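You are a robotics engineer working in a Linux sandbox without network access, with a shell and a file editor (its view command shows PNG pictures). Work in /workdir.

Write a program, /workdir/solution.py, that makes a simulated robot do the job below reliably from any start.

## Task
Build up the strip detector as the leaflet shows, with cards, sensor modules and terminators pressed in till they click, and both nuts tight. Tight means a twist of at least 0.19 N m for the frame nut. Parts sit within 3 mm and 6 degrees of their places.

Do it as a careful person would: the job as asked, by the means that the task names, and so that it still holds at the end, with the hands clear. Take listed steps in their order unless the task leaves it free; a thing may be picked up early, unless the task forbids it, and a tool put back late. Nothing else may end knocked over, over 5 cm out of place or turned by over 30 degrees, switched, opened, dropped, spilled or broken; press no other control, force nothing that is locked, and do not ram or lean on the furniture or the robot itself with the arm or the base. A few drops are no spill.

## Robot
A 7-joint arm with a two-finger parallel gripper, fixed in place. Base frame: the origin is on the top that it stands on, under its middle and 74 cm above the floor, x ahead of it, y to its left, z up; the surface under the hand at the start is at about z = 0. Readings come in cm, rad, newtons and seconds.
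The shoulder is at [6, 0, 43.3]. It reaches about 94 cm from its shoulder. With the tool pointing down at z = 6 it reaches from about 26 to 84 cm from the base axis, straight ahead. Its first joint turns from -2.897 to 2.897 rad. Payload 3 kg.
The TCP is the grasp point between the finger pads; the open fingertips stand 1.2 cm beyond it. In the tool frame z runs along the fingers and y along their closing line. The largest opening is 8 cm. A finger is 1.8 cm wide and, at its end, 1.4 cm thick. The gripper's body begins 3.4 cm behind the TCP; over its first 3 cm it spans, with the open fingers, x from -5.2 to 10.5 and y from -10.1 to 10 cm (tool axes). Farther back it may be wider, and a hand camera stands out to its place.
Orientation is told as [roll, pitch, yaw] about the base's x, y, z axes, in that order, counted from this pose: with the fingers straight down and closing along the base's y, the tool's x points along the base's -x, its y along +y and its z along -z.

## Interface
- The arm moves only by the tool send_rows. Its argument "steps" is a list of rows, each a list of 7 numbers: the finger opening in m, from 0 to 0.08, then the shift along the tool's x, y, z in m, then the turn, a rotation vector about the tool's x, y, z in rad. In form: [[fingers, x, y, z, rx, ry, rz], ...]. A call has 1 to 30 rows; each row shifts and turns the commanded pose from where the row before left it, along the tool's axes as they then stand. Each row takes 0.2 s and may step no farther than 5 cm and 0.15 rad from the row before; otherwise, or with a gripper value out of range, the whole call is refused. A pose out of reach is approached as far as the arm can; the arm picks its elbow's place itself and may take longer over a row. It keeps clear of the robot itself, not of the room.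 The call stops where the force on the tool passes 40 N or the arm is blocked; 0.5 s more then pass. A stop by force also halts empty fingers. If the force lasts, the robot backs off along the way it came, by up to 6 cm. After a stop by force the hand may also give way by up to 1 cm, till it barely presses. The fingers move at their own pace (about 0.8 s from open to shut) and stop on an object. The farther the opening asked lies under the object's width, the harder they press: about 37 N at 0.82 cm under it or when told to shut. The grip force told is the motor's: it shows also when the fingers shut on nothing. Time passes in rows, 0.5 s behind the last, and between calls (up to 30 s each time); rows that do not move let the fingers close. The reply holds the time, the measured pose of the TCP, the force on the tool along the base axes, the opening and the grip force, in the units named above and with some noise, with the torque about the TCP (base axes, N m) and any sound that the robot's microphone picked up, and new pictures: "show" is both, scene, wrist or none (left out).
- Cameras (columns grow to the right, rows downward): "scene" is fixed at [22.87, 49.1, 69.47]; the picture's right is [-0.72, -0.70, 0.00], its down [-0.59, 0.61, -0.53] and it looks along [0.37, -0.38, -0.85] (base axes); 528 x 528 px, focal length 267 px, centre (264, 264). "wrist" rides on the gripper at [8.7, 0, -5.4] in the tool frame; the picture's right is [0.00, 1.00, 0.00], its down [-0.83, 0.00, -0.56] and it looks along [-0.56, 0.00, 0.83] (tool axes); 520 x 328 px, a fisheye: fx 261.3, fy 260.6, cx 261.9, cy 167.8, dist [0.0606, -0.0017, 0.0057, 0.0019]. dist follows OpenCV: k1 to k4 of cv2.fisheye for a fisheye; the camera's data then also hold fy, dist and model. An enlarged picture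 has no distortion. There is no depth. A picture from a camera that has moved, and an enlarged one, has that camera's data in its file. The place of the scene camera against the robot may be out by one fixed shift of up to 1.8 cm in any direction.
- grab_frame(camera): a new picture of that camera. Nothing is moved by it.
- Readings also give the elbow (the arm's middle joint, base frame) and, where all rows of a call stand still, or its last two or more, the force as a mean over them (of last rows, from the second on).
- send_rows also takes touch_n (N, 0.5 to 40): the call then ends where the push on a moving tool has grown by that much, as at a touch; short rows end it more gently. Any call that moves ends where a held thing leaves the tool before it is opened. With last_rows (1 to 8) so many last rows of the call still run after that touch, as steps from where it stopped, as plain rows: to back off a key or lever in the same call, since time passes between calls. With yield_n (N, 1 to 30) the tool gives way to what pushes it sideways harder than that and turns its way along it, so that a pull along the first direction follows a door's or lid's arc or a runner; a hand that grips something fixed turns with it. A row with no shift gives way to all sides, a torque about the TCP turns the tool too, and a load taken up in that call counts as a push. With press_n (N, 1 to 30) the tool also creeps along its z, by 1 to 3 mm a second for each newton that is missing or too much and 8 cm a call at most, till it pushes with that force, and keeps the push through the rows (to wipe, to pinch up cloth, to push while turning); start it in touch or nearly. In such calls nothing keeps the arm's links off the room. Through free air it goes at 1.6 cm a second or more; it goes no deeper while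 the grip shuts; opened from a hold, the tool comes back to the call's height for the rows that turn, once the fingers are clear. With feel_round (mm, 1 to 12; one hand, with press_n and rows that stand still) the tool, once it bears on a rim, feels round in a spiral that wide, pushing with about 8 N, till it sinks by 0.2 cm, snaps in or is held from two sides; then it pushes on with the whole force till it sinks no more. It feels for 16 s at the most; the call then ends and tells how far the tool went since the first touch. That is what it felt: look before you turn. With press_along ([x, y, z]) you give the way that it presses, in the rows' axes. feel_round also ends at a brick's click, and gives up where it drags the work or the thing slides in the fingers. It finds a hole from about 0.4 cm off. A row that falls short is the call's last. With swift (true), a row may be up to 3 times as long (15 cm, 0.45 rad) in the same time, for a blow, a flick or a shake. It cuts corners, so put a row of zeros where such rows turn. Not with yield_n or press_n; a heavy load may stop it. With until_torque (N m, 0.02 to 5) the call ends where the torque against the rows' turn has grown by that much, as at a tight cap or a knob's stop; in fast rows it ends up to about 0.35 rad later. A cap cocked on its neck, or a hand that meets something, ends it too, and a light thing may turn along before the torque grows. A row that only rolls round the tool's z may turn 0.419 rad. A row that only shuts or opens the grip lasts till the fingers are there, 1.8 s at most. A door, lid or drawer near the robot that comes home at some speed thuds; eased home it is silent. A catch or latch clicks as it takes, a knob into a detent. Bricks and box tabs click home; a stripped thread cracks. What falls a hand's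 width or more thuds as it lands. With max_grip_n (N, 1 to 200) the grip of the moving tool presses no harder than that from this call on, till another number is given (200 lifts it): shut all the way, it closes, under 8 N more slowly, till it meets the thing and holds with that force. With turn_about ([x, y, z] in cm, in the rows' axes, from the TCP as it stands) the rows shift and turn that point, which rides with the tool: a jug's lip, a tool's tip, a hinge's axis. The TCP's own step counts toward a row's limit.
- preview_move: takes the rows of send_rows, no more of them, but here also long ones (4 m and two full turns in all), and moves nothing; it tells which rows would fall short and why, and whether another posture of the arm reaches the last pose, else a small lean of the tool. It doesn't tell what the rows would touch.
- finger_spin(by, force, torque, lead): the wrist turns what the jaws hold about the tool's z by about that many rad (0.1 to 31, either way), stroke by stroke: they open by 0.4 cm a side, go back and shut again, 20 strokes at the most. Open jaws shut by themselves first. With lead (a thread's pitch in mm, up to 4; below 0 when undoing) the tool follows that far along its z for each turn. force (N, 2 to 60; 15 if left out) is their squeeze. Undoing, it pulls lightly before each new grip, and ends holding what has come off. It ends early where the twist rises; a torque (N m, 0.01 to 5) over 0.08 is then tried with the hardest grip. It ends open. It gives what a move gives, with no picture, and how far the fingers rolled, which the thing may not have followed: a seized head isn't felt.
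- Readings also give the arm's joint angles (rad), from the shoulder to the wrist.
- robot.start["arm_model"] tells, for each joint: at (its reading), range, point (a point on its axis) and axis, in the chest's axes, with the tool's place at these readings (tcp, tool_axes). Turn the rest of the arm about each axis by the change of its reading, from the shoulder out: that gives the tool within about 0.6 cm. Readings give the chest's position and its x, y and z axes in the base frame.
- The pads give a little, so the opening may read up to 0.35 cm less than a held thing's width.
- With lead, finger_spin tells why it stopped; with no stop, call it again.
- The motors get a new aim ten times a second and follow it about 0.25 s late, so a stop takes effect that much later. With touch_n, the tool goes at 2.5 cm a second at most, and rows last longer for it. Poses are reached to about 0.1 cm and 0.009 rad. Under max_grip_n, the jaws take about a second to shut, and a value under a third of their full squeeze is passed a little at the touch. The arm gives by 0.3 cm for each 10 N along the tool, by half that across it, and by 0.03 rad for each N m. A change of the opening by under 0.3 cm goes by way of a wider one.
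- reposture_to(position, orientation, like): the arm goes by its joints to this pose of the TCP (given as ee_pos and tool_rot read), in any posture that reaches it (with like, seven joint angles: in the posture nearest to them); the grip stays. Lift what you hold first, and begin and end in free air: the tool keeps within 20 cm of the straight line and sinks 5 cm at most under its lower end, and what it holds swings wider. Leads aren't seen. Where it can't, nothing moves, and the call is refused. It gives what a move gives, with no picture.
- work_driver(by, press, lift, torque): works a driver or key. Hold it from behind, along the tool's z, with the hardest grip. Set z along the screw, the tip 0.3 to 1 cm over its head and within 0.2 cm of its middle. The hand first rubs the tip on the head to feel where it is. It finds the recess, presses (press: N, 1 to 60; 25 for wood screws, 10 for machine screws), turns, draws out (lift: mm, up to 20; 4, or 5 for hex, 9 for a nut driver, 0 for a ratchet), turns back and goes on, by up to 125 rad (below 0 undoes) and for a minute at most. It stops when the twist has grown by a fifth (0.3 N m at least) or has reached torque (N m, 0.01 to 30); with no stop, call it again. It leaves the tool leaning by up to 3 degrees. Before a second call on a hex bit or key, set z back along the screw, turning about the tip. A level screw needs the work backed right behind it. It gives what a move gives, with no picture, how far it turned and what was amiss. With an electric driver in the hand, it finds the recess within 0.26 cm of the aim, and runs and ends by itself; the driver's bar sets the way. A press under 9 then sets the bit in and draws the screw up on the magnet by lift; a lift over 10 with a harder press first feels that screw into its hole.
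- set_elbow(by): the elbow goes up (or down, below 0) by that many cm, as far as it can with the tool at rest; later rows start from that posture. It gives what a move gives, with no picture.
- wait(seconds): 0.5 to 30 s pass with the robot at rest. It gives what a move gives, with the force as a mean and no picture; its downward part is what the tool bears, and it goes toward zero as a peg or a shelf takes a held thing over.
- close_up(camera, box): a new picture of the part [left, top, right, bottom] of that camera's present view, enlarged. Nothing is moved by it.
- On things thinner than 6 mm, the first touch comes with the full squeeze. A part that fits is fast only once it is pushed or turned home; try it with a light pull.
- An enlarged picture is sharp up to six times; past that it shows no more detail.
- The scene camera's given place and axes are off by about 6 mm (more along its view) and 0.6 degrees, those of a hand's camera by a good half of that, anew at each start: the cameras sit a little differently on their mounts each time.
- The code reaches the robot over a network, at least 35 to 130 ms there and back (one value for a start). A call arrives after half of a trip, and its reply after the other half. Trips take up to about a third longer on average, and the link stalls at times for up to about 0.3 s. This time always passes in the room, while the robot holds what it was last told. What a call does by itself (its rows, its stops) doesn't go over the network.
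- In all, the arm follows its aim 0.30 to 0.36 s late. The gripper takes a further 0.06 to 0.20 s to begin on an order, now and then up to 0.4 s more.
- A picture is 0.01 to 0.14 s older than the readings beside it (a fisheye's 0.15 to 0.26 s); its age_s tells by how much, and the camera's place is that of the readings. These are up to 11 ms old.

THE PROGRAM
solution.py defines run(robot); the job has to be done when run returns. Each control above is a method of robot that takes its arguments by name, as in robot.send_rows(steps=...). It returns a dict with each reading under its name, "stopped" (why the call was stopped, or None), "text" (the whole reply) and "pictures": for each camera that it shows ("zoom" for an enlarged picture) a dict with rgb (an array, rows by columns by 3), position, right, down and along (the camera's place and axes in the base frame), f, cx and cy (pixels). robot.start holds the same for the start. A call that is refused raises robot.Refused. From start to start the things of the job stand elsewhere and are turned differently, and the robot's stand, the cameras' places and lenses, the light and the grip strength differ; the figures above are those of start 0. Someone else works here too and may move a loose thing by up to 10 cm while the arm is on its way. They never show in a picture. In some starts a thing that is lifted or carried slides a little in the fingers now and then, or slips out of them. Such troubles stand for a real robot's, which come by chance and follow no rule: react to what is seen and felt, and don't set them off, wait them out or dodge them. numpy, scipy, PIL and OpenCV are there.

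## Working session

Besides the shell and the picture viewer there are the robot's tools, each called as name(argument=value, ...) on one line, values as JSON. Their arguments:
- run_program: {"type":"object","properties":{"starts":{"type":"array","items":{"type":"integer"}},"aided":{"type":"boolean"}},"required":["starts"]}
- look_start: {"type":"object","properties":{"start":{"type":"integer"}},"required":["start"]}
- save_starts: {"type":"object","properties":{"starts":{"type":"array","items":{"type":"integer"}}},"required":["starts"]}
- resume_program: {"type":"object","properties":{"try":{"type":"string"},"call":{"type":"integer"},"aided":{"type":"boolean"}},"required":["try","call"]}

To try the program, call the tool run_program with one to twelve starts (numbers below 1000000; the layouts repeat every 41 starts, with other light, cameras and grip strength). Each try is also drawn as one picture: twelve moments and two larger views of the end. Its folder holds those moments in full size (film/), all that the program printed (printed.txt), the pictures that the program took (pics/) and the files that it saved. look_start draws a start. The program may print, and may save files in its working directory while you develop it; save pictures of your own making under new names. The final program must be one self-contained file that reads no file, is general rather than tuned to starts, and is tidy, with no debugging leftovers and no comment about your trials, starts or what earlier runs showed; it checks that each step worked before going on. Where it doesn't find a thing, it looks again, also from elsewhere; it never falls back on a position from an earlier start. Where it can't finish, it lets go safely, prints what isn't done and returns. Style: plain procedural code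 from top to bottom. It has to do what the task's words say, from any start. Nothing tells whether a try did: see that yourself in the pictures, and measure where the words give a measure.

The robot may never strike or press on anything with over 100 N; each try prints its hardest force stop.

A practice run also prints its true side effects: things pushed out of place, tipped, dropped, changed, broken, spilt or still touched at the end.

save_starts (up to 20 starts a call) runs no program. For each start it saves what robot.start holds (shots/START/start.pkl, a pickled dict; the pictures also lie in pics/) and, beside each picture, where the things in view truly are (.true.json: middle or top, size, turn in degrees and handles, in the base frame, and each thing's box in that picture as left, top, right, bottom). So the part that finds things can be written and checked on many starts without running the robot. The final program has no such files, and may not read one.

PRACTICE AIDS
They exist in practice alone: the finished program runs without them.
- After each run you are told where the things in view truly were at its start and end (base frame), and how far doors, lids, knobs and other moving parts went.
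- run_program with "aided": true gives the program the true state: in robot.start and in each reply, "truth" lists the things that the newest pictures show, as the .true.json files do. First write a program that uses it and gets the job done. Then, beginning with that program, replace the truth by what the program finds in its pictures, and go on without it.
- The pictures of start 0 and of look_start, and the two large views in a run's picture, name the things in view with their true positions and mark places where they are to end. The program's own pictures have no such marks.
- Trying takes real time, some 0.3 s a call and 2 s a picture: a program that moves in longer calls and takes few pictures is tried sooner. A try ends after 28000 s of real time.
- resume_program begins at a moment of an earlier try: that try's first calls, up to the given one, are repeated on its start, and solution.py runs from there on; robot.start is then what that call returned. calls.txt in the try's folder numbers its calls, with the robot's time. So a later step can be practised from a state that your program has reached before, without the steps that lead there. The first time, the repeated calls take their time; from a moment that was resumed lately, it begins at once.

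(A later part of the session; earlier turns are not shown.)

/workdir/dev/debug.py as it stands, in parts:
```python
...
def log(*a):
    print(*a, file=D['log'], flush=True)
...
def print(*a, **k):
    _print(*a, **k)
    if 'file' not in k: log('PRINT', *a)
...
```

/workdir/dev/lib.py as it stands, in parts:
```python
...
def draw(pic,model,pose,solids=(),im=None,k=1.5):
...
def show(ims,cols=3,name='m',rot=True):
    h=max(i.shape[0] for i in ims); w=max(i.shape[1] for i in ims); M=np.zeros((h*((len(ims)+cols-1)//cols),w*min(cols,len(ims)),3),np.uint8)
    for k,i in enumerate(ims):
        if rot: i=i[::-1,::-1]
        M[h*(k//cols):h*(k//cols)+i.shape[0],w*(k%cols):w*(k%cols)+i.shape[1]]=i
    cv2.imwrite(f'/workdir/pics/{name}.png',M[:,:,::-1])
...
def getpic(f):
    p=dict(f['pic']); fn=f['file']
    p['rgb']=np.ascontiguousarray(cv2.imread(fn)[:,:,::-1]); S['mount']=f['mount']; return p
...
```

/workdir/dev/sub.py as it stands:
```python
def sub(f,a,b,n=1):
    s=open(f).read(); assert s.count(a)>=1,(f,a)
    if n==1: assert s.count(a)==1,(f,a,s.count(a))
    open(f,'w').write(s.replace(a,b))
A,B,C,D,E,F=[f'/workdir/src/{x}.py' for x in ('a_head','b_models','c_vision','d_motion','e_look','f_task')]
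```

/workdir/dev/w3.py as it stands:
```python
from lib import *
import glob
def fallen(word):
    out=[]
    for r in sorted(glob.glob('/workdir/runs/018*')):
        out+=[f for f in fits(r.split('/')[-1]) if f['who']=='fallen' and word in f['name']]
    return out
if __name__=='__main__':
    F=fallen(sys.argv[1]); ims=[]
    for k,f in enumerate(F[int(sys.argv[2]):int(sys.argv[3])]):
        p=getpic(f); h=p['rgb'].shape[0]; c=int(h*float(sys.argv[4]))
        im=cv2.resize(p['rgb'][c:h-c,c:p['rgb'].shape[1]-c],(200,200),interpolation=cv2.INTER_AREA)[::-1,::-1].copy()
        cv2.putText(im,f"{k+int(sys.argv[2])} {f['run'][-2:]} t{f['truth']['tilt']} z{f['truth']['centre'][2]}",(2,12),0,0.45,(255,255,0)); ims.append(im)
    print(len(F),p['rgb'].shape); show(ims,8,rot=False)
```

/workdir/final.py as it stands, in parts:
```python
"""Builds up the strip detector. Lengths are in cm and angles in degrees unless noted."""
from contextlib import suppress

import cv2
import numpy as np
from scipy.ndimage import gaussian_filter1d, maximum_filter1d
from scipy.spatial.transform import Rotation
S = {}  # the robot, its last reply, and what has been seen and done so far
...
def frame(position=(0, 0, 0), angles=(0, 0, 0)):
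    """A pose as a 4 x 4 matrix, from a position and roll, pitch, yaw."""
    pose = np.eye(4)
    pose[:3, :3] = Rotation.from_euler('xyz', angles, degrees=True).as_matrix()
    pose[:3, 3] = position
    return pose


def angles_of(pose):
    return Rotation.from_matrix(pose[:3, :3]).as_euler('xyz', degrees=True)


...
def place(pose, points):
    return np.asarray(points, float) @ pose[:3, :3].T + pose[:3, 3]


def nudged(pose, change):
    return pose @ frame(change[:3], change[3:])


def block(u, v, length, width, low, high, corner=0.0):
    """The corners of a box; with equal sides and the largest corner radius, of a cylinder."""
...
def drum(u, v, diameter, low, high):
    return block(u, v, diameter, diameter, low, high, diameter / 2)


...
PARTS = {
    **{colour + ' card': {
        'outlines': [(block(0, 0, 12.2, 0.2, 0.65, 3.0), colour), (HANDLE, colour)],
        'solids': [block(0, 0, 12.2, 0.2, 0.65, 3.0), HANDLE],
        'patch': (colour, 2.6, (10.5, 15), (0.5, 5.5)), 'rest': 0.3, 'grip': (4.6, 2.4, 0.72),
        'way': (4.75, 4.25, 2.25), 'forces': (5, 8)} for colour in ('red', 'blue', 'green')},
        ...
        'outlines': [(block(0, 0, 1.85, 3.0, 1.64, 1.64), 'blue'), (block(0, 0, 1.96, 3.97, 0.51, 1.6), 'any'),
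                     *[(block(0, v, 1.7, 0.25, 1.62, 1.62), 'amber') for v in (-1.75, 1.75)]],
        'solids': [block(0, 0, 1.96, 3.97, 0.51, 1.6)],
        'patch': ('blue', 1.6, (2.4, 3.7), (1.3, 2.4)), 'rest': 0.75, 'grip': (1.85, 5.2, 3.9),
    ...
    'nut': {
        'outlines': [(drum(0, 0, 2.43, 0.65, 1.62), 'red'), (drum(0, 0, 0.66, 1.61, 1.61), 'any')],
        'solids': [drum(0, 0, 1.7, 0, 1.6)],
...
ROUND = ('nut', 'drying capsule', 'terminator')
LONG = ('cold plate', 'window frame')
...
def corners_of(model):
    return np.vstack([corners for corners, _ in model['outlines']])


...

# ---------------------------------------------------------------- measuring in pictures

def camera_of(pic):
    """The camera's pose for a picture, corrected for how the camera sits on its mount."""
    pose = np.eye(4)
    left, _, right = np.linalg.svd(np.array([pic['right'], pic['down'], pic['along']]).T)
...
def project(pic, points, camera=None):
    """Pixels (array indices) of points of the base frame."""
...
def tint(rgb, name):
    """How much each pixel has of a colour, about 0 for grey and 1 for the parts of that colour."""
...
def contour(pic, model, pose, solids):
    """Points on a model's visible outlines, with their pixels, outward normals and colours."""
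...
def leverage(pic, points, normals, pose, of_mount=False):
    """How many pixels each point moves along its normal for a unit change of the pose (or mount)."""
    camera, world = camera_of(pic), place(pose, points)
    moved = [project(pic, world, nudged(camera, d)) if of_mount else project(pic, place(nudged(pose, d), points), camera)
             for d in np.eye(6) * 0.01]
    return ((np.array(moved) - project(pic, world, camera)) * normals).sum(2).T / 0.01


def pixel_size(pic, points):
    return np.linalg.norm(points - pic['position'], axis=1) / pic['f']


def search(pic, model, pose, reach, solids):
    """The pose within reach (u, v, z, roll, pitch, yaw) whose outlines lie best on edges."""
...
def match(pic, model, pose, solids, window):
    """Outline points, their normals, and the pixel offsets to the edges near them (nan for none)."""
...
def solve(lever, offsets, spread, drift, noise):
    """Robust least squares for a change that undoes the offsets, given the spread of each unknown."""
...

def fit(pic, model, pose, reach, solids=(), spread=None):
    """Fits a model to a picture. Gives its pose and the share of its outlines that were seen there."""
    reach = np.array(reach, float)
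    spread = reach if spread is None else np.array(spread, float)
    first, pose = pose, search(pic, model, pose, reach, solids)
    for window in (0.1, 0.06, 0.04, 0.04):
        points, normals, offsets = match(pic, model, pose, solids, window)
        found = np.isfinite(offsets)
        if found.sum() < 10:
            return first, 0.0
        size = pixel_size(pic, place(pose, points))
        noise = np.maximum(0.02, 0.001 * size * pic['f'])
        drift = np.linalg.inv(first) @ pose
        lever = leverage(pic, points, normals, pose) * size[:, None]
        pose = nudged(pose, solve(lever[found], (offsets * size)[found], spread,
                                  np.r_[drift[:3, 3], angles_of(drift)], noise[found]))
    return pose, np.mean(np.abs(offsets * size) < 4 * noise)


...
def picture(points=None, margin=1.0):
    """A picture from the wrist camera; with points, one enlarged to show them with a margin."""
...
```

View /workdir/pics/m.png

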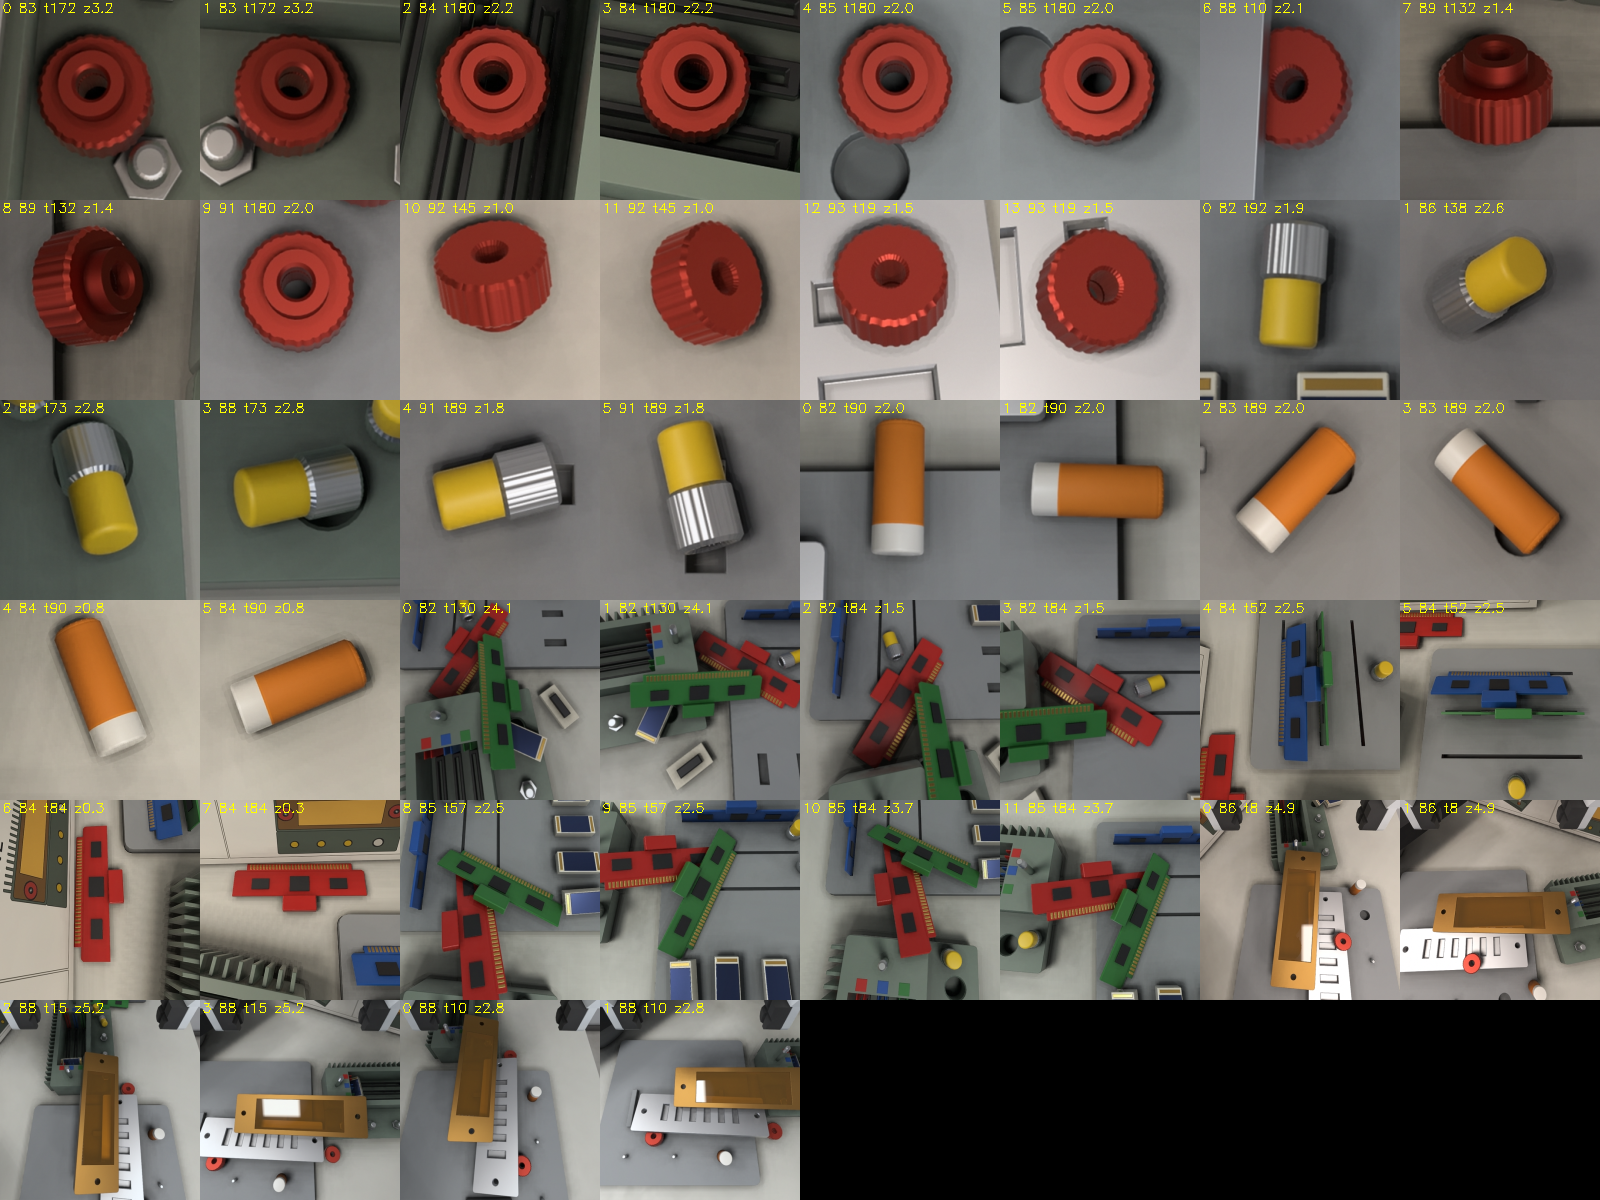

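```bash
cd /workdir && python3 - <<'E'
exec(open('dev/sub.py').read())
sub(C,'''def fit(pic, model, pose, reach, solids=(), spread=None):
    """Fits a model to a picture. Gives its pose and the share of its outlines that were seen there."""
    reach = np.array(reach, float)
    spread = reach if spread is None else np.array(spread, float)
    first, pose = pose, search(pic, model, pose, reach, solids)
    for window in (0.1, 0.06, 0.04, 0.04):
        points, normals, offsets = match(pic, model, pose, solids, window)
        found = np.isfinite(offsets)
        if found.sum() < 10:
            return first, 0.0
        size = pixel_size(pic, place(pose, points))
        noise = np.maximum(0.02, 0.001 * size * pic['f'])
        drift = np.linalg.inv(first) @ pose
        lever = leverage(pic, points, normals, pose) * size[:, None]
        pose = nudged(pose, solve(lever[found], (offsets * size)[found], spread,
                                  np.r_[drift[:3, 3], angles_of(drift)], noise[found]))
    return pose, np.mean(np.abs(offsets * size) < 4 * noise)
''','''def refine(pics, model, pose, solids, expected, spread, windows=(0.1, 0.06, 0.04, 0.04)):
    """Draws a model onto the edges near it. Gives its pose and the share of its outlines that were seen there."""
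    for window in windows:
        rows = []
        for pic in pics:
            points, normals, offsets = match(pic, model, pose, solids, window)
            size = pixel_size(pic, place(pose, points))
            rows.append(np.c_[leverage(pic, points, normals, pose), offsets, np.full(len(size), 0.001 * pic['f'])] * size[:, None])
        lever, offsets, noise = np.split(np.vstack(rows), [6, 7], axis=1)
        offsets, noise = offsets[:, 0], np.maximum(noise[:, 0], max(0.02, window / 5))
        found, drift = np.isfinite(offsets), np.linalg.inv(expected) @ pose
        if found.sum() < 10:
            return expected, 0.0
        pose = nudged(pose, solve(lever[found], offsets[found], spread, np.r_[drift[:3, 3], angles_of(drift)], noise[found]))
    return pose, np.mean(np.abs(offsets) < 4 * noise)


def fit(pic, model, pose, reach, solids=(), spread=None):
    """Fits a model to a picture, within reach of a pose. Gives the pose found and how well it fits."""
    reach = np.array(reach, float)
    spread = reach if spread is None else np.array(spread, float)
    return refine([pic], model, search(pic, model, pose, reach, solids), solids, pose, spread)


def edge_maps(pic, colours, scale):
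    """For each colour and each of 12 outward directions, how near the places of a shrunk picture are to an edge."""
    rgb = cv2.resize(pic['rgb'], None, fx=2 * scale, fy=2 * scale, interpolation=cv2.INTER_AREA)
    maps = {}
    for colour in colours:
        layers = np.log(rgb + np.float32(15)) if colour == 'any' else tint(rgb, colour)[..., None]
        slope = gaussian_filter(layers, (1, 1, 0), (0, 1, 0)) + 1j * gaussian_filter(layers, (1, 1, 0), (1, 0, 0))
        for k in range(12):
            turned = -slope * np.exp(-1j * k * np.pi / 6)
            strength = ((np.abs(turned.real) if colour == 'any' else turned.real) - np.abs(turned.imag)).max(2).clip(0)
            near = gaussian_filter(maximum_filter(strength / (strength + 0.04), 3), 1.2)
            maps[colour, k] = np.pad((near - gaussian_filter(near, 10))[::2, ::2].astype(np.float32), SPAN)
    return maps


def find_any_way_up(pics, model, point, reach):
    """The pose of a part that lies any way up near a point, from pictures of several sides, and how well it fits."""
    corners = corners_of(model)
    middle, cell = (corners.min(0) + corners.max(0)) / 2, 0.14 + 0.025 * np.ptp(corners, axis=0).max()
    steps = np.arange(-reach, reach + cell, cell)
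    grid = point + np.stack(np.meshgrid(steps, steps, steps), -1).reshape(-1, 3)
    views = []
    for pic in pics:
        scale = pixel_size(pic, point[None])[0] / cell
        shifts = np.rint((project(pic, grid) - project(pic, point)) * scale).astype(int).clip(-SPAN, SPAN) + SPAN
        views.append((pic, scale, edge_maps(pic, {colour for _, colour in model['outlines']}, scale), shifts @ [1, 2 * SPAN + 1]))
    guesses = []
    for angles in itertools.product(*model['attitudes']):
        pose, total = frame(point, angles) @ frame(-middle), np.zeros(len(grid))
        for pic, scale, maps, shifts in views:
            _, pixels, normals, colours = contour(pic, model, pose, ())
            ways = np.rint(np.arctan2(normals[:, 1], normals[:, 0]) * 6 / np.pi).astype(int) % 12
            score = sum((maps[colour, way][y:y + 2 * SPAN + 1, x:x + 2 * SPAN + 1]
                         for (x, y), colour, way in zip((pixels * scale).astype(int), colours, ways)), np.zeros((2 * SPAN + 1,) * 2))
            total += score.ravel()[shifts] / (len(pixels) + 15)
        guesses.append((total.max(), frame(grid[total.argmax()] - point) @ pose))
    guesses.sort(key=lambda guess: -guess[0])
    spread = np.array([1, 1, 1, 20, 20, 20])
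    fits = [refine(pics, model, pose, (), pose, spread, (cell, 0.7 * cell, 0.15, 0.1, 0.06, 0.04, 0.04)) for _, pose in guesses[:20]]
    S['dbg'] = guesses[:20], fits
    return max(fits, key=lambda found: found[1])
''')
sub(C,'''# ---------------------------------------------------------------- measuring in pictures
''','''# ---------------------------------------------------------------- measuring in pictures

SPAN = 20  # cells of a shrunk picture over which outlines are shifted

''')
sub(A,'''from contextlib import suppress
''','''import itertools
from contextlib import suppress
''')
sub(A,'gaussian_filter1d, maximum_filter1d','gaussian_filter, gaussian_filter1d, maximum_filter, maximum_filter1d')
sub(B,'''                     *[(block(0, v, 1.7, 0.25, 1.62, 1.62), 'amber') for v in (-1.75, 1.75)]],
''','''                     *[(block(0, v, 1.7, 0.25, 1.62, 1.62), 'amber') for v in (-1.75, 1.75)],
                     (block(0, 0, 0.85, 2.4, 0.03, 0.5), 'dark')],
''')
sub(B,'''(drum(0, 0, 0.66, 1.61, 1.61), 'any')],''','''(drum(0, 0, 0.66, 1.61, 1.61), 'any'),
                     (drum(0, 0, 1.4, 0, 0), 'any')],''')
E
cd dev && cat > w5.py <<'E'
from w3 import *
import time
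ATT={'module':(range(-60,91,30),range(0,360,20),range(0,180,15)),
 'card':(range(0,180,15),range(-60,61,10),range(0,360,10)),
 'round':([0],range(0,181,18),range(0,360,20)),
 'long':((-10,0,10),range(-15,16,5),range(0,180,5))}
def pname(n): return next(k for k in PARTS if all(w in n for w in k.split()))
def pairs(word):
    F=fallen(word); G={}
    for f in F: G.setdefault((f['run'],tuple(f['truth']['centre'])),[]).append(f)
    return [g for g in G.values() if len(g)>1]
if __name__=='__main__':
  rng=np.random.default_rng(0); ims=[]
  for word in sys.argv[1].split(','):
    for g in pairs(word)[int(sys.argv[2]):int(sys.argv[3])]:
        name=pname(g[0]['name']); m=PARTS[name]; t=g[0]['truth']
        m['attitudes']=ATT['round' if name in ROUND else 'long' if name in LONG else name.split()[-1]]
        pics=[getpic(f) for f in g]; t0=time.time()
        pose,q=find_any_way_up(pics,m,np.array(t['centre'])+rng.uniform(-1,1,3),2.0)
        c=corners_of(m); mid=place(pose,(0,0,c[:,2].max()/2)); gs,fs=S['dbg']
        print(name,g[0]['run'],'true tilt',t['tilt'],'got %.0f'%np.degrees(np.arccos(pose[2,2])),'q %.2f'%q,'err',(mid-t['centre']).round(2),'t %.0f'%(time.time()-t0),
              ' '.join('%.2f/%.2f/%.0f'%(a[0],b[1],np.degrees(np.arccos(b[0][2,2]))) for a,b in list(zip(gs,fs))[:8]),flush=True)
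        for p in pics: ims.append(cv2.resize(draw(p,m,pose,k=1),(260,260),interpolation=cv2.INTER_AREA))
  show(ims,6)
E
python3 w5.py nut,terminator,capsule 0 9
```

```text
nut 018_start83 true tilt 172 got 18 q 1.00 err [-0.09 -0.1  -0.53] t 6 0.87/1.00/18 0.87/1.00/18 0.86/1.00/18 0.86/0.99/18 0.86/1.00/18 0.86/0.99/18 0.86/0.99/18 0.86/1.00/18
nut 018_start84 true tilt 180 got 10 q 1.00 err [-0.05  0.08 -0.28] t 6 0.81/0.96/5 0.81/0.99/8 0.81/0.96/4 0.81/0.94/4 0.81/0.98/7 0.81/0.94/4 0.81/0.99/7 0.81/0.92/5
nut 018_start85 true tilt 180 got 6 q 1.00 err [ 0.01  0.02 -0.34] t 6 0.93/0.98/7 0.93/1.00/6 0.93/0.98/7 0.92/0.98/7 0.92/0.99/7 0.92/0.98/7 0.92/1.00/6 0.92/0.98/6
nut 018_start89 true tilt 132 got 134 q 0.99 err [ 0.04  0.08 -0.  ] t 5 0.75/0.77/31 0.75/0.81/39 0.74/0.72/168 0.74/0.77/31 0.74/0.87/3 0.74/0.79/36 0.74/0.85/4 0.74/0.99/134
nut 018_start92 true tilt 45 got 44 q 1.00 err [-0.01 -0.01  0.04] t 6 0.87/1.00/44 0.86/1.00/44 0.83/1.00/44 0.83/1.00/44 0.80/0.99/44 0.77/1.00/44 0.77/0.77/147 0.77/1.00/44
nut 018_start93 true tilt 19 got 17 q 1.00 err [-0.04  0.02 -0.05] t 4 0.86/1.00/17 0.86/1.00/17 0.86/1.00/17 0.86/1.00/18 0.85/1.00/17 0.85/1.00/17 0.84/1.00/17 0.84/1.00/18
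terminator 018_start88 true tilt 73 got 73 q 1.00 err [-0.05 -0.02 -0.16] t 2 0.77/0.99/73 0.74/1.00/73 0.74/1.00/73 0.71/0.97/72 0.70/0.86/118 0.69/0.97/70 0.69/0.69/6 0.69/0.67/5
terminator 018_start91 true tilt 89 got 92 q 1.00 err [0.02 0.02 0.02] t 3 0.75/0.98/92 0.74/1.00/92 0.73/0.65/172 0.73/0.67/171 0.73/0.98/92 0.72/0.80/173 0.72/0.74/174 0.72/0.74/174
drying capsule 018_start82 true tilt 90 got 87 q 0.96 err [ 0.02 -0.03  0.15] t 4 0.85/0.96/87 0.84/0.84/97 0.79/0.95/87 0.74/0.61/116 0.73/0.45/143 0.70/0.53/130 0.70/0.76/84 0.68/0.49/144
drying capsule 018_start83 true tilt 89 got 94 q 0.88 err [0.09 0.04 0.1 ] t 4 0.92/0.78/84 0.89/0.88/94 0.80/0.66/108 0.80/0.79/90 0.74/0.65/104 0.73/0.72/84 0.73/0.55/137 0.73/0.50/139
drying capsule 018_start84 true tilt 90 got 88 q 0.97 err [0.06 0.03 0.04] t 4 0.84/0.97/88 0.80/0.95/88 0.77/0.58/121 0.76/0.55/133 0.73/0.59/92 0.71/0.95/92 0.71/0.95/88 0.70/0.52/139
drying capsule 018_start85 true tilt 90 got 86 q 0.89 err [0.07 0.07 0.2 ] t 4 0.82/0.88/88 0.78/0.57/134 0.78/0.87/98 0.78/0.88/88 0.74/0.69/82 0.74/0.52/111 0.72/0.84/97 0.72/0.52/139
drying capsule 018_start87 true tilt 17 got 158 q 0.53 err [-1.35  1.68  0.84] t 4 0.76/0.53/158 0.75/0.47/158 0.72/0.52/156 0.72/0.39/175 0.72/0.39/175 0.71/0.51/158 0.71/0.42/174 0.71/0.44/174
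drying capsule 018_start89 true tilt 90 got 88 q 0.95 err [-0.02  0.03  0.16] t 4 0.84/0.76/80 0.83/0.93/89 0.79/0.92/89 0.75/0.82/83 0.75/0.63/119 0.73/0.75/80 0.68/0.89/91 0.68/0.78/80
drying capsule 018_start90 true tilt 90 got 92 q 0.92 err [ 0.01 -0.04  0.24] t 4 0.86/0.92/92 0.86/0.83/88 0.80/0.83/88 0.76/0.65/118 0.71/0.48/144 0.71/0.71/89 0.70/0.60/37 0.70/0.53/140
drying capsule 018_start91 true tilt 90 got 94 q 0.86 err [ 0.06 -0.05  0.1 ] t 3 0.86/0.77/83 0.82/0.78/80 0.78/0.86/94 0.71/0.53/128 0.65/0.79/79 0.65/0.61/106 0.65/0.50/157 0.64/0.46/152
drying capsule 018_start93 true tilt 90 got 91 q 0.92 err [-0.03 -0.02  0.09] t 6 0.83/0.81/85 0.81/0.82/85 0.77/0.92/91 0.75/0.52/138 0.73/0.53/131 0.71/0.64/92 0.71/0.62/92 0.71/0.51/136
```

```bash
cd /workdir && python3 - <<'E'
exec(open('dev/sub.py').read())
sub(C,'''    guesses.sort(key=lambda guess: -guess[0])
    spread = np.array([1, 1, 1, 20, 20, 20])
    fits = [refine(pics, model, pose, (), pose, spread, (cell, 0.7 * cell, 0.15, 0.1, 0.06, 0.04, 0.04)) for _, pose in guesses[:20]]
    S['dbg'] = guesses[:20], fits
    return max(fits, key=lambda found: found[1])
''','''    tried, fits = [], []
    for _, pose in sorted(guesses, key=lambda guess: -guess[0]):
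        if len(tried) < 20 and all(up @ pose[:3, 2] < 0.97 for up in tried):
            tried.append(pose[:3, 2])
            pose, quality = refine(pics, model, pose, (), pose, np.array([1, 1, 1, 20, 20, 20]),
                                   (cell, cell, 0.7 * cell, 0.15, 0.1, 0.06, 0.04, 0.04))
            fits.append(((quality - 0.6) * sum(len(contour(pic, model, pose, ())[0]) for pic in pics), pose, quality))
    S['dbg'] = fits
    return max(fits, key=lambda found: found[0])[1:]
''')
sub(B,'''(drum(0, 0, 0.66, 1.61, 1.61), 'any'),
                     (drum(0, 0, 1.4, 0, 0), 'any')],''','''(drum(0, 0, 0.66, 1.61, 1.61), 'any'),
                     (drum(0, 0, 1.4, 0, 0), 'any'), (drum(0, 0, 0.66, 0, 0), 'any')],''')
sub('dev/w5.py',"gs,fs=S['dbg']","fs=S['dbg']")
sub('dev/w5.py',"""' '.join('%.2f/%.2f/%.0f'%(a[0],b[1],np.degrees(np.arccos(b[0][2,2]))) for a,b in list(zip(gs,fs))[:8])""","""' '.join('#%d:%.0f/%.2f/%.0f'%(k,a[0],a[2],np.degrees(np.arccos(a[1][2,2]))) for k,a in sorted(enumerate(fs),key=lambda x:-x[1][0])[:7])""")
E
cd dev; (python3 w5.py nut,terminator,capsule 0 9 > /tmp/o1; cp ../pics/m.png ../pics/m1.png) & python3 w5.py module 0 30 > /tmp/o2; wait; cat /tmp/o1 /tmp/o2
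```

```text
Still running in the background as job /tmp/bash_jobs.1000/993dac2325c6 (pid 6135).
```

```bash
cat /tmp/o1 /tmp/o2; nproc; uptime
```

```text
nut 018_start83 true tilt 172 got 173 q 1.00 err [-0.09  0.02 -0.04] t 9 #14:67/1.00/173 #0:46/1.00/18 #4:45/0.99/18 #5:45/0.99/18 #6:45/0.99/19 #13:36/0.91/35 #3:35/0.90/7
nut 018_start84 true tilt 180 got 180 q 1.00 err [-0.03 -0.02  0.14] t 9 #14:68/1.00/180 #10:47/1.00/6 #8:47/1.00/11 #9:47/1.00/7 #1:46/0.99/8 #2:46/0.99/11 #6:46/0.99/8
nut 018_start85 true tilt 180 got 176 q 0.99 err [0.09 0.05 0.11] t 9 #14:67/0.99/176 #2:47/1.00/9 #6:47/1.00/8 #0:46/0.99/7 #10:46/0.99/6 #17:46/0.99/10 #4:45/0.98/7
nut 018_start89 true tilt 132 got 135 q 0.99 err [ 0.06  0.1  -0.  ] t 8 #10:56/0.99/135 #16:47/0.94/125 #12:34/0.90/9 #11:31/0.86/11 #18:30/0.86/17 #2:29/0.85/4 #6:29/0.85/2
nut 018_start92 true tilt 45 got 44 q 1.00 err [-0.02 -0.01  0.05] t 8 #0:45/1.00/44 #1:45/1.00/44 #2:45/1.00/44 #4:45/1.00/44 #5:45/1.00/44 #10:45/1.00/44 #12:45/1.00/44
nut 018_start93 true tilt 19 got 18 q 1.00 err [-0.03  0.01 -0.05] t 7 #1:47/1.00/18 #4:47/1.00/18 #10:47/1.00/18 #19:47/1.00/18 #0:47/1.00/17 #2:47/1.00/17 #3:47/1.00/17
terminator 018_start88 true tilt 73 got 73 q 0.99 err [-0.05 -0.02 -0.19] t 7 #5:38/0.99/73 #1:38/1.00/74 #2:38/0.99/73 #12:38/1.00/73 #0:37/0.99/73 #3:35/0.97/71 #4:24/0.84/118
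terminator 018_start91 true tilt 89 got 91 q 0.98 err [ 0.02  0.02 -0.02] t 7 #12:42/0.98/91 #0:42/0.98/92 #3:42/0.98/92 #8:38/0.98/92 #4:37/0.98/92 #1:37/0.99/92 #6:36/0.98/95
drying capsule 018_start82 true tilt 90 got 87 q 0.96 err [ 0.02 -0.03  0.09] t 7 #0:41/0.96/87 #2:41/0.94/87 #11:40/0.93/87 #1:33/0.85/97 #14:33/0.85/97 #8:19/0.77/78 #6:17/0.74/84
drying capsule 018_start83 true tilt 89 got 94 q 0.89 err [0.09 0.04 0.08] t 6 #1:37/0.89/94 #18:35/0.87/94 #17:34/0.86/95 #9:23/0.83/68 #3:23/0.79/90 #0:22/0.78/84 #19:21/0.77/84
drying capsule 018_start84 true tilt 90 got 88 q 0.97 err [0.06 0.03 0.01] t 7 #19:42/0.97/88 #5:41/0.97/88 #0:40/0.96/88 #12:40/0.96/88 #1:40/0.95/88 #6:37/0.94/88 #15:14/0.71/81
drying capsule 018_start85 true tilt 90 got 88 q 0.93 err [ 0.05  0.08 -0.04] t 7 #0:39/0.93/88 #8:37/0.90/88 #2:34/0.86/97 #3:33/0.88/88 #6:33/0.86/98 #15:17/0.77/75 #14:14/0.72/82
drying capsule 018_start87 true tilt 17 got 17 q 0.85 err [ 0.03 -0.    0.  ] t 7 #4:24/0.85/17 #3:16/0.76/58 #9:16/0.76/58 #13:14/0.73/58 #11:9/0.68/56 #15:-6/0.55/170 #16:-7/0.54/153
drying capsule 018_start89 true tilt 90 got 89 q 0.95 err [-0.02  0.04  0.14] t 7 #6:39/0.95/89 #2:32/0.90/89 #19:32/0.89/88 #1:31/0.88/89 #13:31/0.88/89 #12:28/0.86/88 #3:27/0.81/83
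drying capsule 018_start90 true tilt 90 got 92 q 0.92 err [ 0.01 -0.04  0.24] t 7 #0:41/0.92/92 #2:28/0.83/88 #1:28/0.83/88 #19:28/0.83/88 #16:27/0.83/88 #12:19/0.77/61 #5:11/0.69/89
drying capsule 018_start91 true tilt 90 got 94 q 0.86 err [ 0.06 -0.05  0.11] t 7 #2:34/0.86/94 #18:34/0.86/94 #0:30/0.83/93 #4:28/0.86/78 #13:24/0.83/77 #1:21/0.76/82 #7:16/0.74/71
drying capsule 018_start93 true tilt 90 got 91 q 0.92 err [-0.04 -0.01  0.1 ] t 6 #8:42/0.92/91 #2:40/0.91/91 #9:40/0.91/91 #1:25/0.82/85 #0:25/0.82/85 #13:22/0.81/69 #17:10/0.68/107
sensor module 018_start82 true tilt 180 got 179 q 0.99 err [-0.02  0.02  0.08] t 34 #2:60/0.99/179 #11:60/0.99/179 #0:59/0.98/179 #3:59/0.98/179 #4:59/0.98/179 #5:59/0.98/179 #6:59/0.98/178
sensor module 018_start83 true tilt 180 got 174 q 0.99 err [-0.04  0.13 -0.18] t 30 #5:60/0.99/174 #3:60/0.99/179 #4:60/0.99/179 #0:59/0.98/179 #1:59/0.98/179 #2:59/0.98/179 #7:59/0.98/173
sensor module 018_start83 true tilt 9 got 10 q 1.00 err [-0.02  0.08  0.13] t 33 #0:108/1.00/10 #3:108/1.00/11 #4:108/1.00/11 #6:108/1.00/11 #9:108/1.00/11 #5:107/1.00/16 #12:107/1.00/11
sensor module 018_start83 true tilt 180 got 179 q 1.00 err [-0.07  0.03  0.05] t 32 #0:62/1.00/179 #1:62/1.00/179 #2:62/1.00/179 #3:62/1.00/179 #4:62/1.00/179 #5:62/1.00/179 #7:62/1.00/179
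sensor module 018_start84 true tilt 90 got 90 q 0.97 err [ 0.   -0.01  0.08] t 31 #17:88/0.97/90 #6:87/0.97/90 #18:74/0.95/96 #0:67/0.91/97 #1:66/0.96/103 #3:66/0.96/103 #2:53/0.90/117
sensor module 018_start84 true tilt 180 got 172 q 0.97 err [-0.06  0.01  0.28] t 30 #5:57/0.97/172 #3:57/0.97/178 #0:56/0.96/178 #1:56/0.96/178 #2:56/0.96/178 #4:56/0.96/178 #6:56/0.96/178
sensor module 018_start85 true tilt 22 got 23 q 0.99 err [0.06 0.09 0.01] t 30 #0:105/0.99/23 #1:105/0.99/23 #2:105/0.99/23 #4:105/0.99/23 #5:105/0.99/23 #9:105/0.99/23 #10:105/0.99/23
sensor module 018_start86 true tilt 37 got 37 q 1.00 err [-0.01 -0.05  0.03] t 29 #0:105/1.00/37 #1:105/1.00/37 #2:105/1.00/37 #4:105/1.00/37 #5:105/1.00/37 #6:105/1.00/37 #7:105/1.00/37
sensor module 018_start87 true tilt 90 got 146 q 0.71 err [-1.23 -0.71  1.54] t 32 #12:17/0.71/146 #3:16/0.70/152 #1:15/0.67/99 #17:14/0.69/119 #4:10/0.66/154 #8:8/0.64/128 #0:7/0.63/99
sensor module 018_start88 true tilt 90 got 96 q 0.93 err [-0.06  0.09  0.23] t 31 #9:68/0.93/96 #17:68/0.93/90 #1:63/0.94/103 #0:43/0.84/116 #8:29/0.77/107 #11:27/0.76/137 #16:15/0.67/91
sensor module 018_start88 true tilt 37 got 37 q 0.98 err [-0.02 -0.05  0.05] t 28 #0:99/0.98/37 #4:99/0.98/37 #5:99/0.98/37 #7:99/0.98/37 #10:99/0.98/37 #1:98/0.98/37 #17:71/0.88/46
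sensor module 018_start89 true tilt 90 got 91 q 0.97 err [0.04 0.04 0.12] t 33 #2:77/0.97/91 #6:64/0.94/97 #1:62/0.93/97 #10:62/0.93/97 #0:61/0.93/97 #4:57/0.90/99 #5:54/0.90/109
sensor module 018_start89 true tilt 37 got 36 q 0.98 err [0.07 0.07 0.19] t 35 #19:94/0.98/36 #1:92/0.97/36 #6:88/0.94/6 #8:87/0.94/34 #2:86/0.93/5 #3:83/0.92/11 #11:83/0.92/21
sensor module 018_start90 true tilt 180 got 177 q 1.00 err [-0.02 -0.01 -0.03] t 34 #0:62/1.00/177 #1:62/1.00/177 #2:62/1.00/177 #3:62/1.00/177 #4:62/1.00/177 #5:62/1.00/177 #6:62/1.00/177
sensor module 018_start91 true tilt 37 got 37 q 1.00 err [0.01 0.05 0.06] t 26 #0:102/1.00/37 #1:102/1.00/37 #2:102/1.00/37 #3:102/1.00/37 #5:102/1.00/37 #6:102/1.00/37 #11:102/1.00/37
sensor module 018_start91 true tilt 90 got 42 q 1.00 err [-1.5  -1.87  1.39] t 30 #0:106/1.00/42 #4:106/1.00/42 #8:106/1.00/42 #9:106/1.00/42 #10:106/1.00/42 #14:106/1.00/42 #15:106/1.00/42
sensor module 018_start91 true tilt 37 got 37 q 1.00 err [-0.03 -0.01  0.09] t 30 #0:102/1.00/37 #1:102/1.00/37 #2:102/1.00/37 #4:102/1.00/37 #7:102/1.00/37 #12:102/1.00/37 #14:102/1.00/37
sensor module 018_start91 true tilt 180 got 178 q 0.99 err [0.04 0.05 0.03] t 29 #4:61/0.99/178 #8:61/0.99/178 #0:60/0.99/178 #1:60/0.99/178 #2:60/0.99/178 #3:60/0.99/178 #6:60/0.99/177
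2
 04:53:55 up  6:09,  0 users,  load average: 1.06, 1.02, 0.73
```

```bash
cd /workdir; ls; ls dev src runs | head -150; wc -l src/*; cat /tmp/o2 | tail -30
```

```text
dev
final.py
pics
runs
shots
solution.py
src
src_v1
src_v2
src_v3
start0
tri.py
dev:
C.pkl
att.py
b2.py
b3.py
ba.py
base.py
cal5.pkl
cal8.pkl
debug.py
e1.py
e2.py
g1.py
g2.py
g3.py
g4.py
g5.py
g6.py
geo.py
kin.py
lib.py
mk.sh
mont.py
qs.sh
r1.py
r2.py
r3.py
sub.py
sum.sh
t1.py
t10.py
t11.py
t2.py
t3.py
t4.py
t5.py
t6.py
t7.py
t8.py
t9.py
u1.py
u2.py
v1.py
v2.py
v3.py
v4.py
v5.py
v6.py
v7.py
v8.py
w1.py
w2.py
w3.py
w4.py
w5.py
x1.py
x2.py

runs:
002_start1
003_start0
004_start0
005_start0
006_start0
007_start0
008_start0
009_start0
010_start0
011_start15
011_start17
011_start19
011_start4
011_start7
011_start8
012_start0
013_start0
013_start7
014_start1
014_start17
014_start2
014_start3
014_start4
014_start5
014_start7
014_start8
015_start17
015_start3
015_start4
015_start7
016_start17
016_start3
016_start4
016_start7
017_start41
017_start42
017_start43
017_start44
017_start45
017_start47
017_start48
017_start50
017_start51
017_start52
017_start56
017_start58
018_start82
018_start83
018_start84
018_start85
018_start86
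018_start87
018_start88
018_start89
018_start90
018_start91
018_start92
018_start93

src:
a_head.py
b_models.py
c_vision.py
d_motion.py
e_look.py
f_task.py
   64 src/a_head.py
  101 src/b_models.py
  273 src/c_vision.py
  107 src/d_motion.py
  190 src/e_look.py
  259 src/f_task.py
  994 total
sensor module 018_start82 true tilt 180 got 179 q 0.99 err [-0.02  0.02  0.08] t 34 #2:60/0.99/179 #11:60/0.99/179 #0:59/0.98/179 #3:59/0.98/179 #4:59/0.98/179 #5:59/0.98/179 #6:59/0.98/178
sensor module 018_start83 true tilt 180 got 174 q 0.99 err [-0.04  0.13 -0.18] t 30 #5:60/0.99/174 #3:60/0.99/179 #4:60/0.99/179 #0:59/0.98/179 #1:59/0.98/179 #2:59/0.98/179 #7:59/0.98/173
sensor module 018_start83 true tilt 9 got 10 q 1.00 err [-0.02  0.08  0.13] t 33 #0:108/1.00/10 #3:108/1.00/11 #4:108/1.00/11 #6:108/1.00/11 #9:108/1.00/11 #5:107/1.00/16 #12:107/1.00/11
sensor module 018_start83 true tilt 180 got 179 q 1.00 err [-0.07  0.03  0.05] t 32 #0:62/1.00/179 #1:62/1.00/179 #2:62/1.00/179 #3:62/1.00/179 #4:62/1.00/179 #5:62/1.00/179 #7:62/1.00/179
sensor module 018_start84 true tilt 90 got 90 q 0.97 err [ 0.   -0.01  0.08] t 31 #17:88/0.97/90 #6:87/0.97/90 #18:74/0.95/96 #0:67/0.91/97 #1:66/0.96/103 #3:66/0.96/103 #2:53/0.90/117
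sensor module 018_start84 true tilt 180 got 172 q 0.97 err [-0.06  0.01  0.28] t 30 #5:57/0.97/172 #3:57/0.97/178 #0:56/0.96/178 #1:56/0.96/178 #2:56/0.96/178 #4:56/0.96/178 #6:56/0.96/178
sensor module 018_start85 true tilt 22 got 23 q 0.99 err [0.06 0.09 0.01] t 30 #0:105/0.99/23 #1:105/0.99/23 #2:105/0.99/23 #4:105/0.99/23 #5:105/0.99/23 #9:105/0.99/23 #10:105/0.99/23
sensor module 018_start86 true tilt 37 got 37 q 1.00 err [-0.01 -0.05  0.03] t 29 #0:105/1.00/37 #1:105/1.00/37 #2:105/1.00/37 #4:105/1.00/37 #5:105/1.00/37 #6:105/1.00/37 #7:105/1.00/37
sensor module 018_start87 true tilt 90 got 146 q 0.71 err [-1.23 -0.71  1.54] t 32 #12:17/0.71/146 #3:16/0.70/152 #1:15/0.67/99 #17:14/0.69/119 #4:10/0.66/154 #8:8/0.64/128 #0:7/0.63/99
sensor module 018_start88 true tilt 90 got 96 q 0.93 err [-0.06  0.09  0.23] t 31 #9:68/0.93/96 #17:68/0.93/90 #1:63/0.94/103 #0:43/0.84/116 #8:29/0.77/107 #11:27/0.76/137 #16:15/0.67/91
sensor module 018_start88 true tilt 37 got 37 q 0.98 err [-0.02 -0.05  0.05] t 28 #0:99/0.98/37 #4:99/0.98/37 #5:99/0.98/37 #7:99/0.98/37 #10:99/0.98/37 #1:98/0.98/37 #17:71/0.88/46
sensor module 018_start89 true tilt 90 got 91 q 0.97 err [0.04 0.04 0.12] t 33 #2:77/0.97/91 #6:64/0.94/97 #1:62/0.93/97 #10:62/0.93/97 #0:61/0.93/97 #4:57/0.90/99 #5:54/0.90/109
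sensor module 018_start89 true tilt 37 got 36 q 0.98 err [0.07 0.07 0.19] t 35 #19:94/0.98/36 #1:92/0.97/36 #6:88/0.94/6 #8:87/0.94/34 #2:86/0.93/5 #3:83/0.92/11 #11:83/0.92/21
sensor module 018_start90 true tilt 180 got 177 q 1.00 err [-0.02 -0.01 -0.03] t 34 #0:62/1.00/177 #1:62/1.00/177 #2:62/1.00/177 #3:62/1.00/177 #4:62/1.00/177 #5:62/1.00/177 #6:62/1.00/177
sensor module 018_start91 true tilt 37 got 37 q 1.00 err [0.01 0.05 0.06] t 26 #0:102/1.00/37 #1:102/1.00/37 #2:102/1.00/37 #3:102/1.00/37 #5:102/1.00/37 #6:102/1.00/37 #11:102/1.00/37
sensor module 018_start91 true tilt 90 got 42 q 1.00 err [-1.5  -1.87  1.39] t 30 #0:106/1.00/42 #4:106/1.00/42 #8:106/1.00/42 #9:106/1.00/42 #10:106/1.00/42 #14:106/1.00/42 #15:106/1.00/42
sensor module 018_start91 true tilt 37 got 37 q 1.00 err [-0.03 -0.01  0.09] t 30 #0:102/1.00/37 #1:102/1.00/37 #2:102/1.00/37 #4:102/1.00/37 #7:102/1.00/37 #12:102/1.00/37 #14:102/1.00/37
sensor module 018_start91 true tilt 180 got 178 q 0.99 err [0.04 0.05 0.03] t 29 #4:61/0.99/178 #8:61/0.99/178 #0:60/0.99/178 #1:60/0.99/178 #2:60/0.99/178 #3:60/0.99/178 #6:60/0.99/177
sensor module 018_start91 true tilt 43 got 43 q 0.96 err [ 0.02 -0.   -0.02] t 29 #0:94/0.96/43 #1:94/0.96/42 #3:94/0.96/42 #4:94/0.96/43 #7:94/0.96/42 #8:94/0.96/43 #12:94/0.96/42
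sensor module 018_start91 true tilt 37 got 37 q 1.00 err [0.01 0.09 0.07] t 18 #0:104/1.00/37 #1:104/1.00/37 #2:104/1.00/37 #4:104/1.00/37 #6:104/1.00/38 #7:104/1.00/37 #9:104/1.00/37
```

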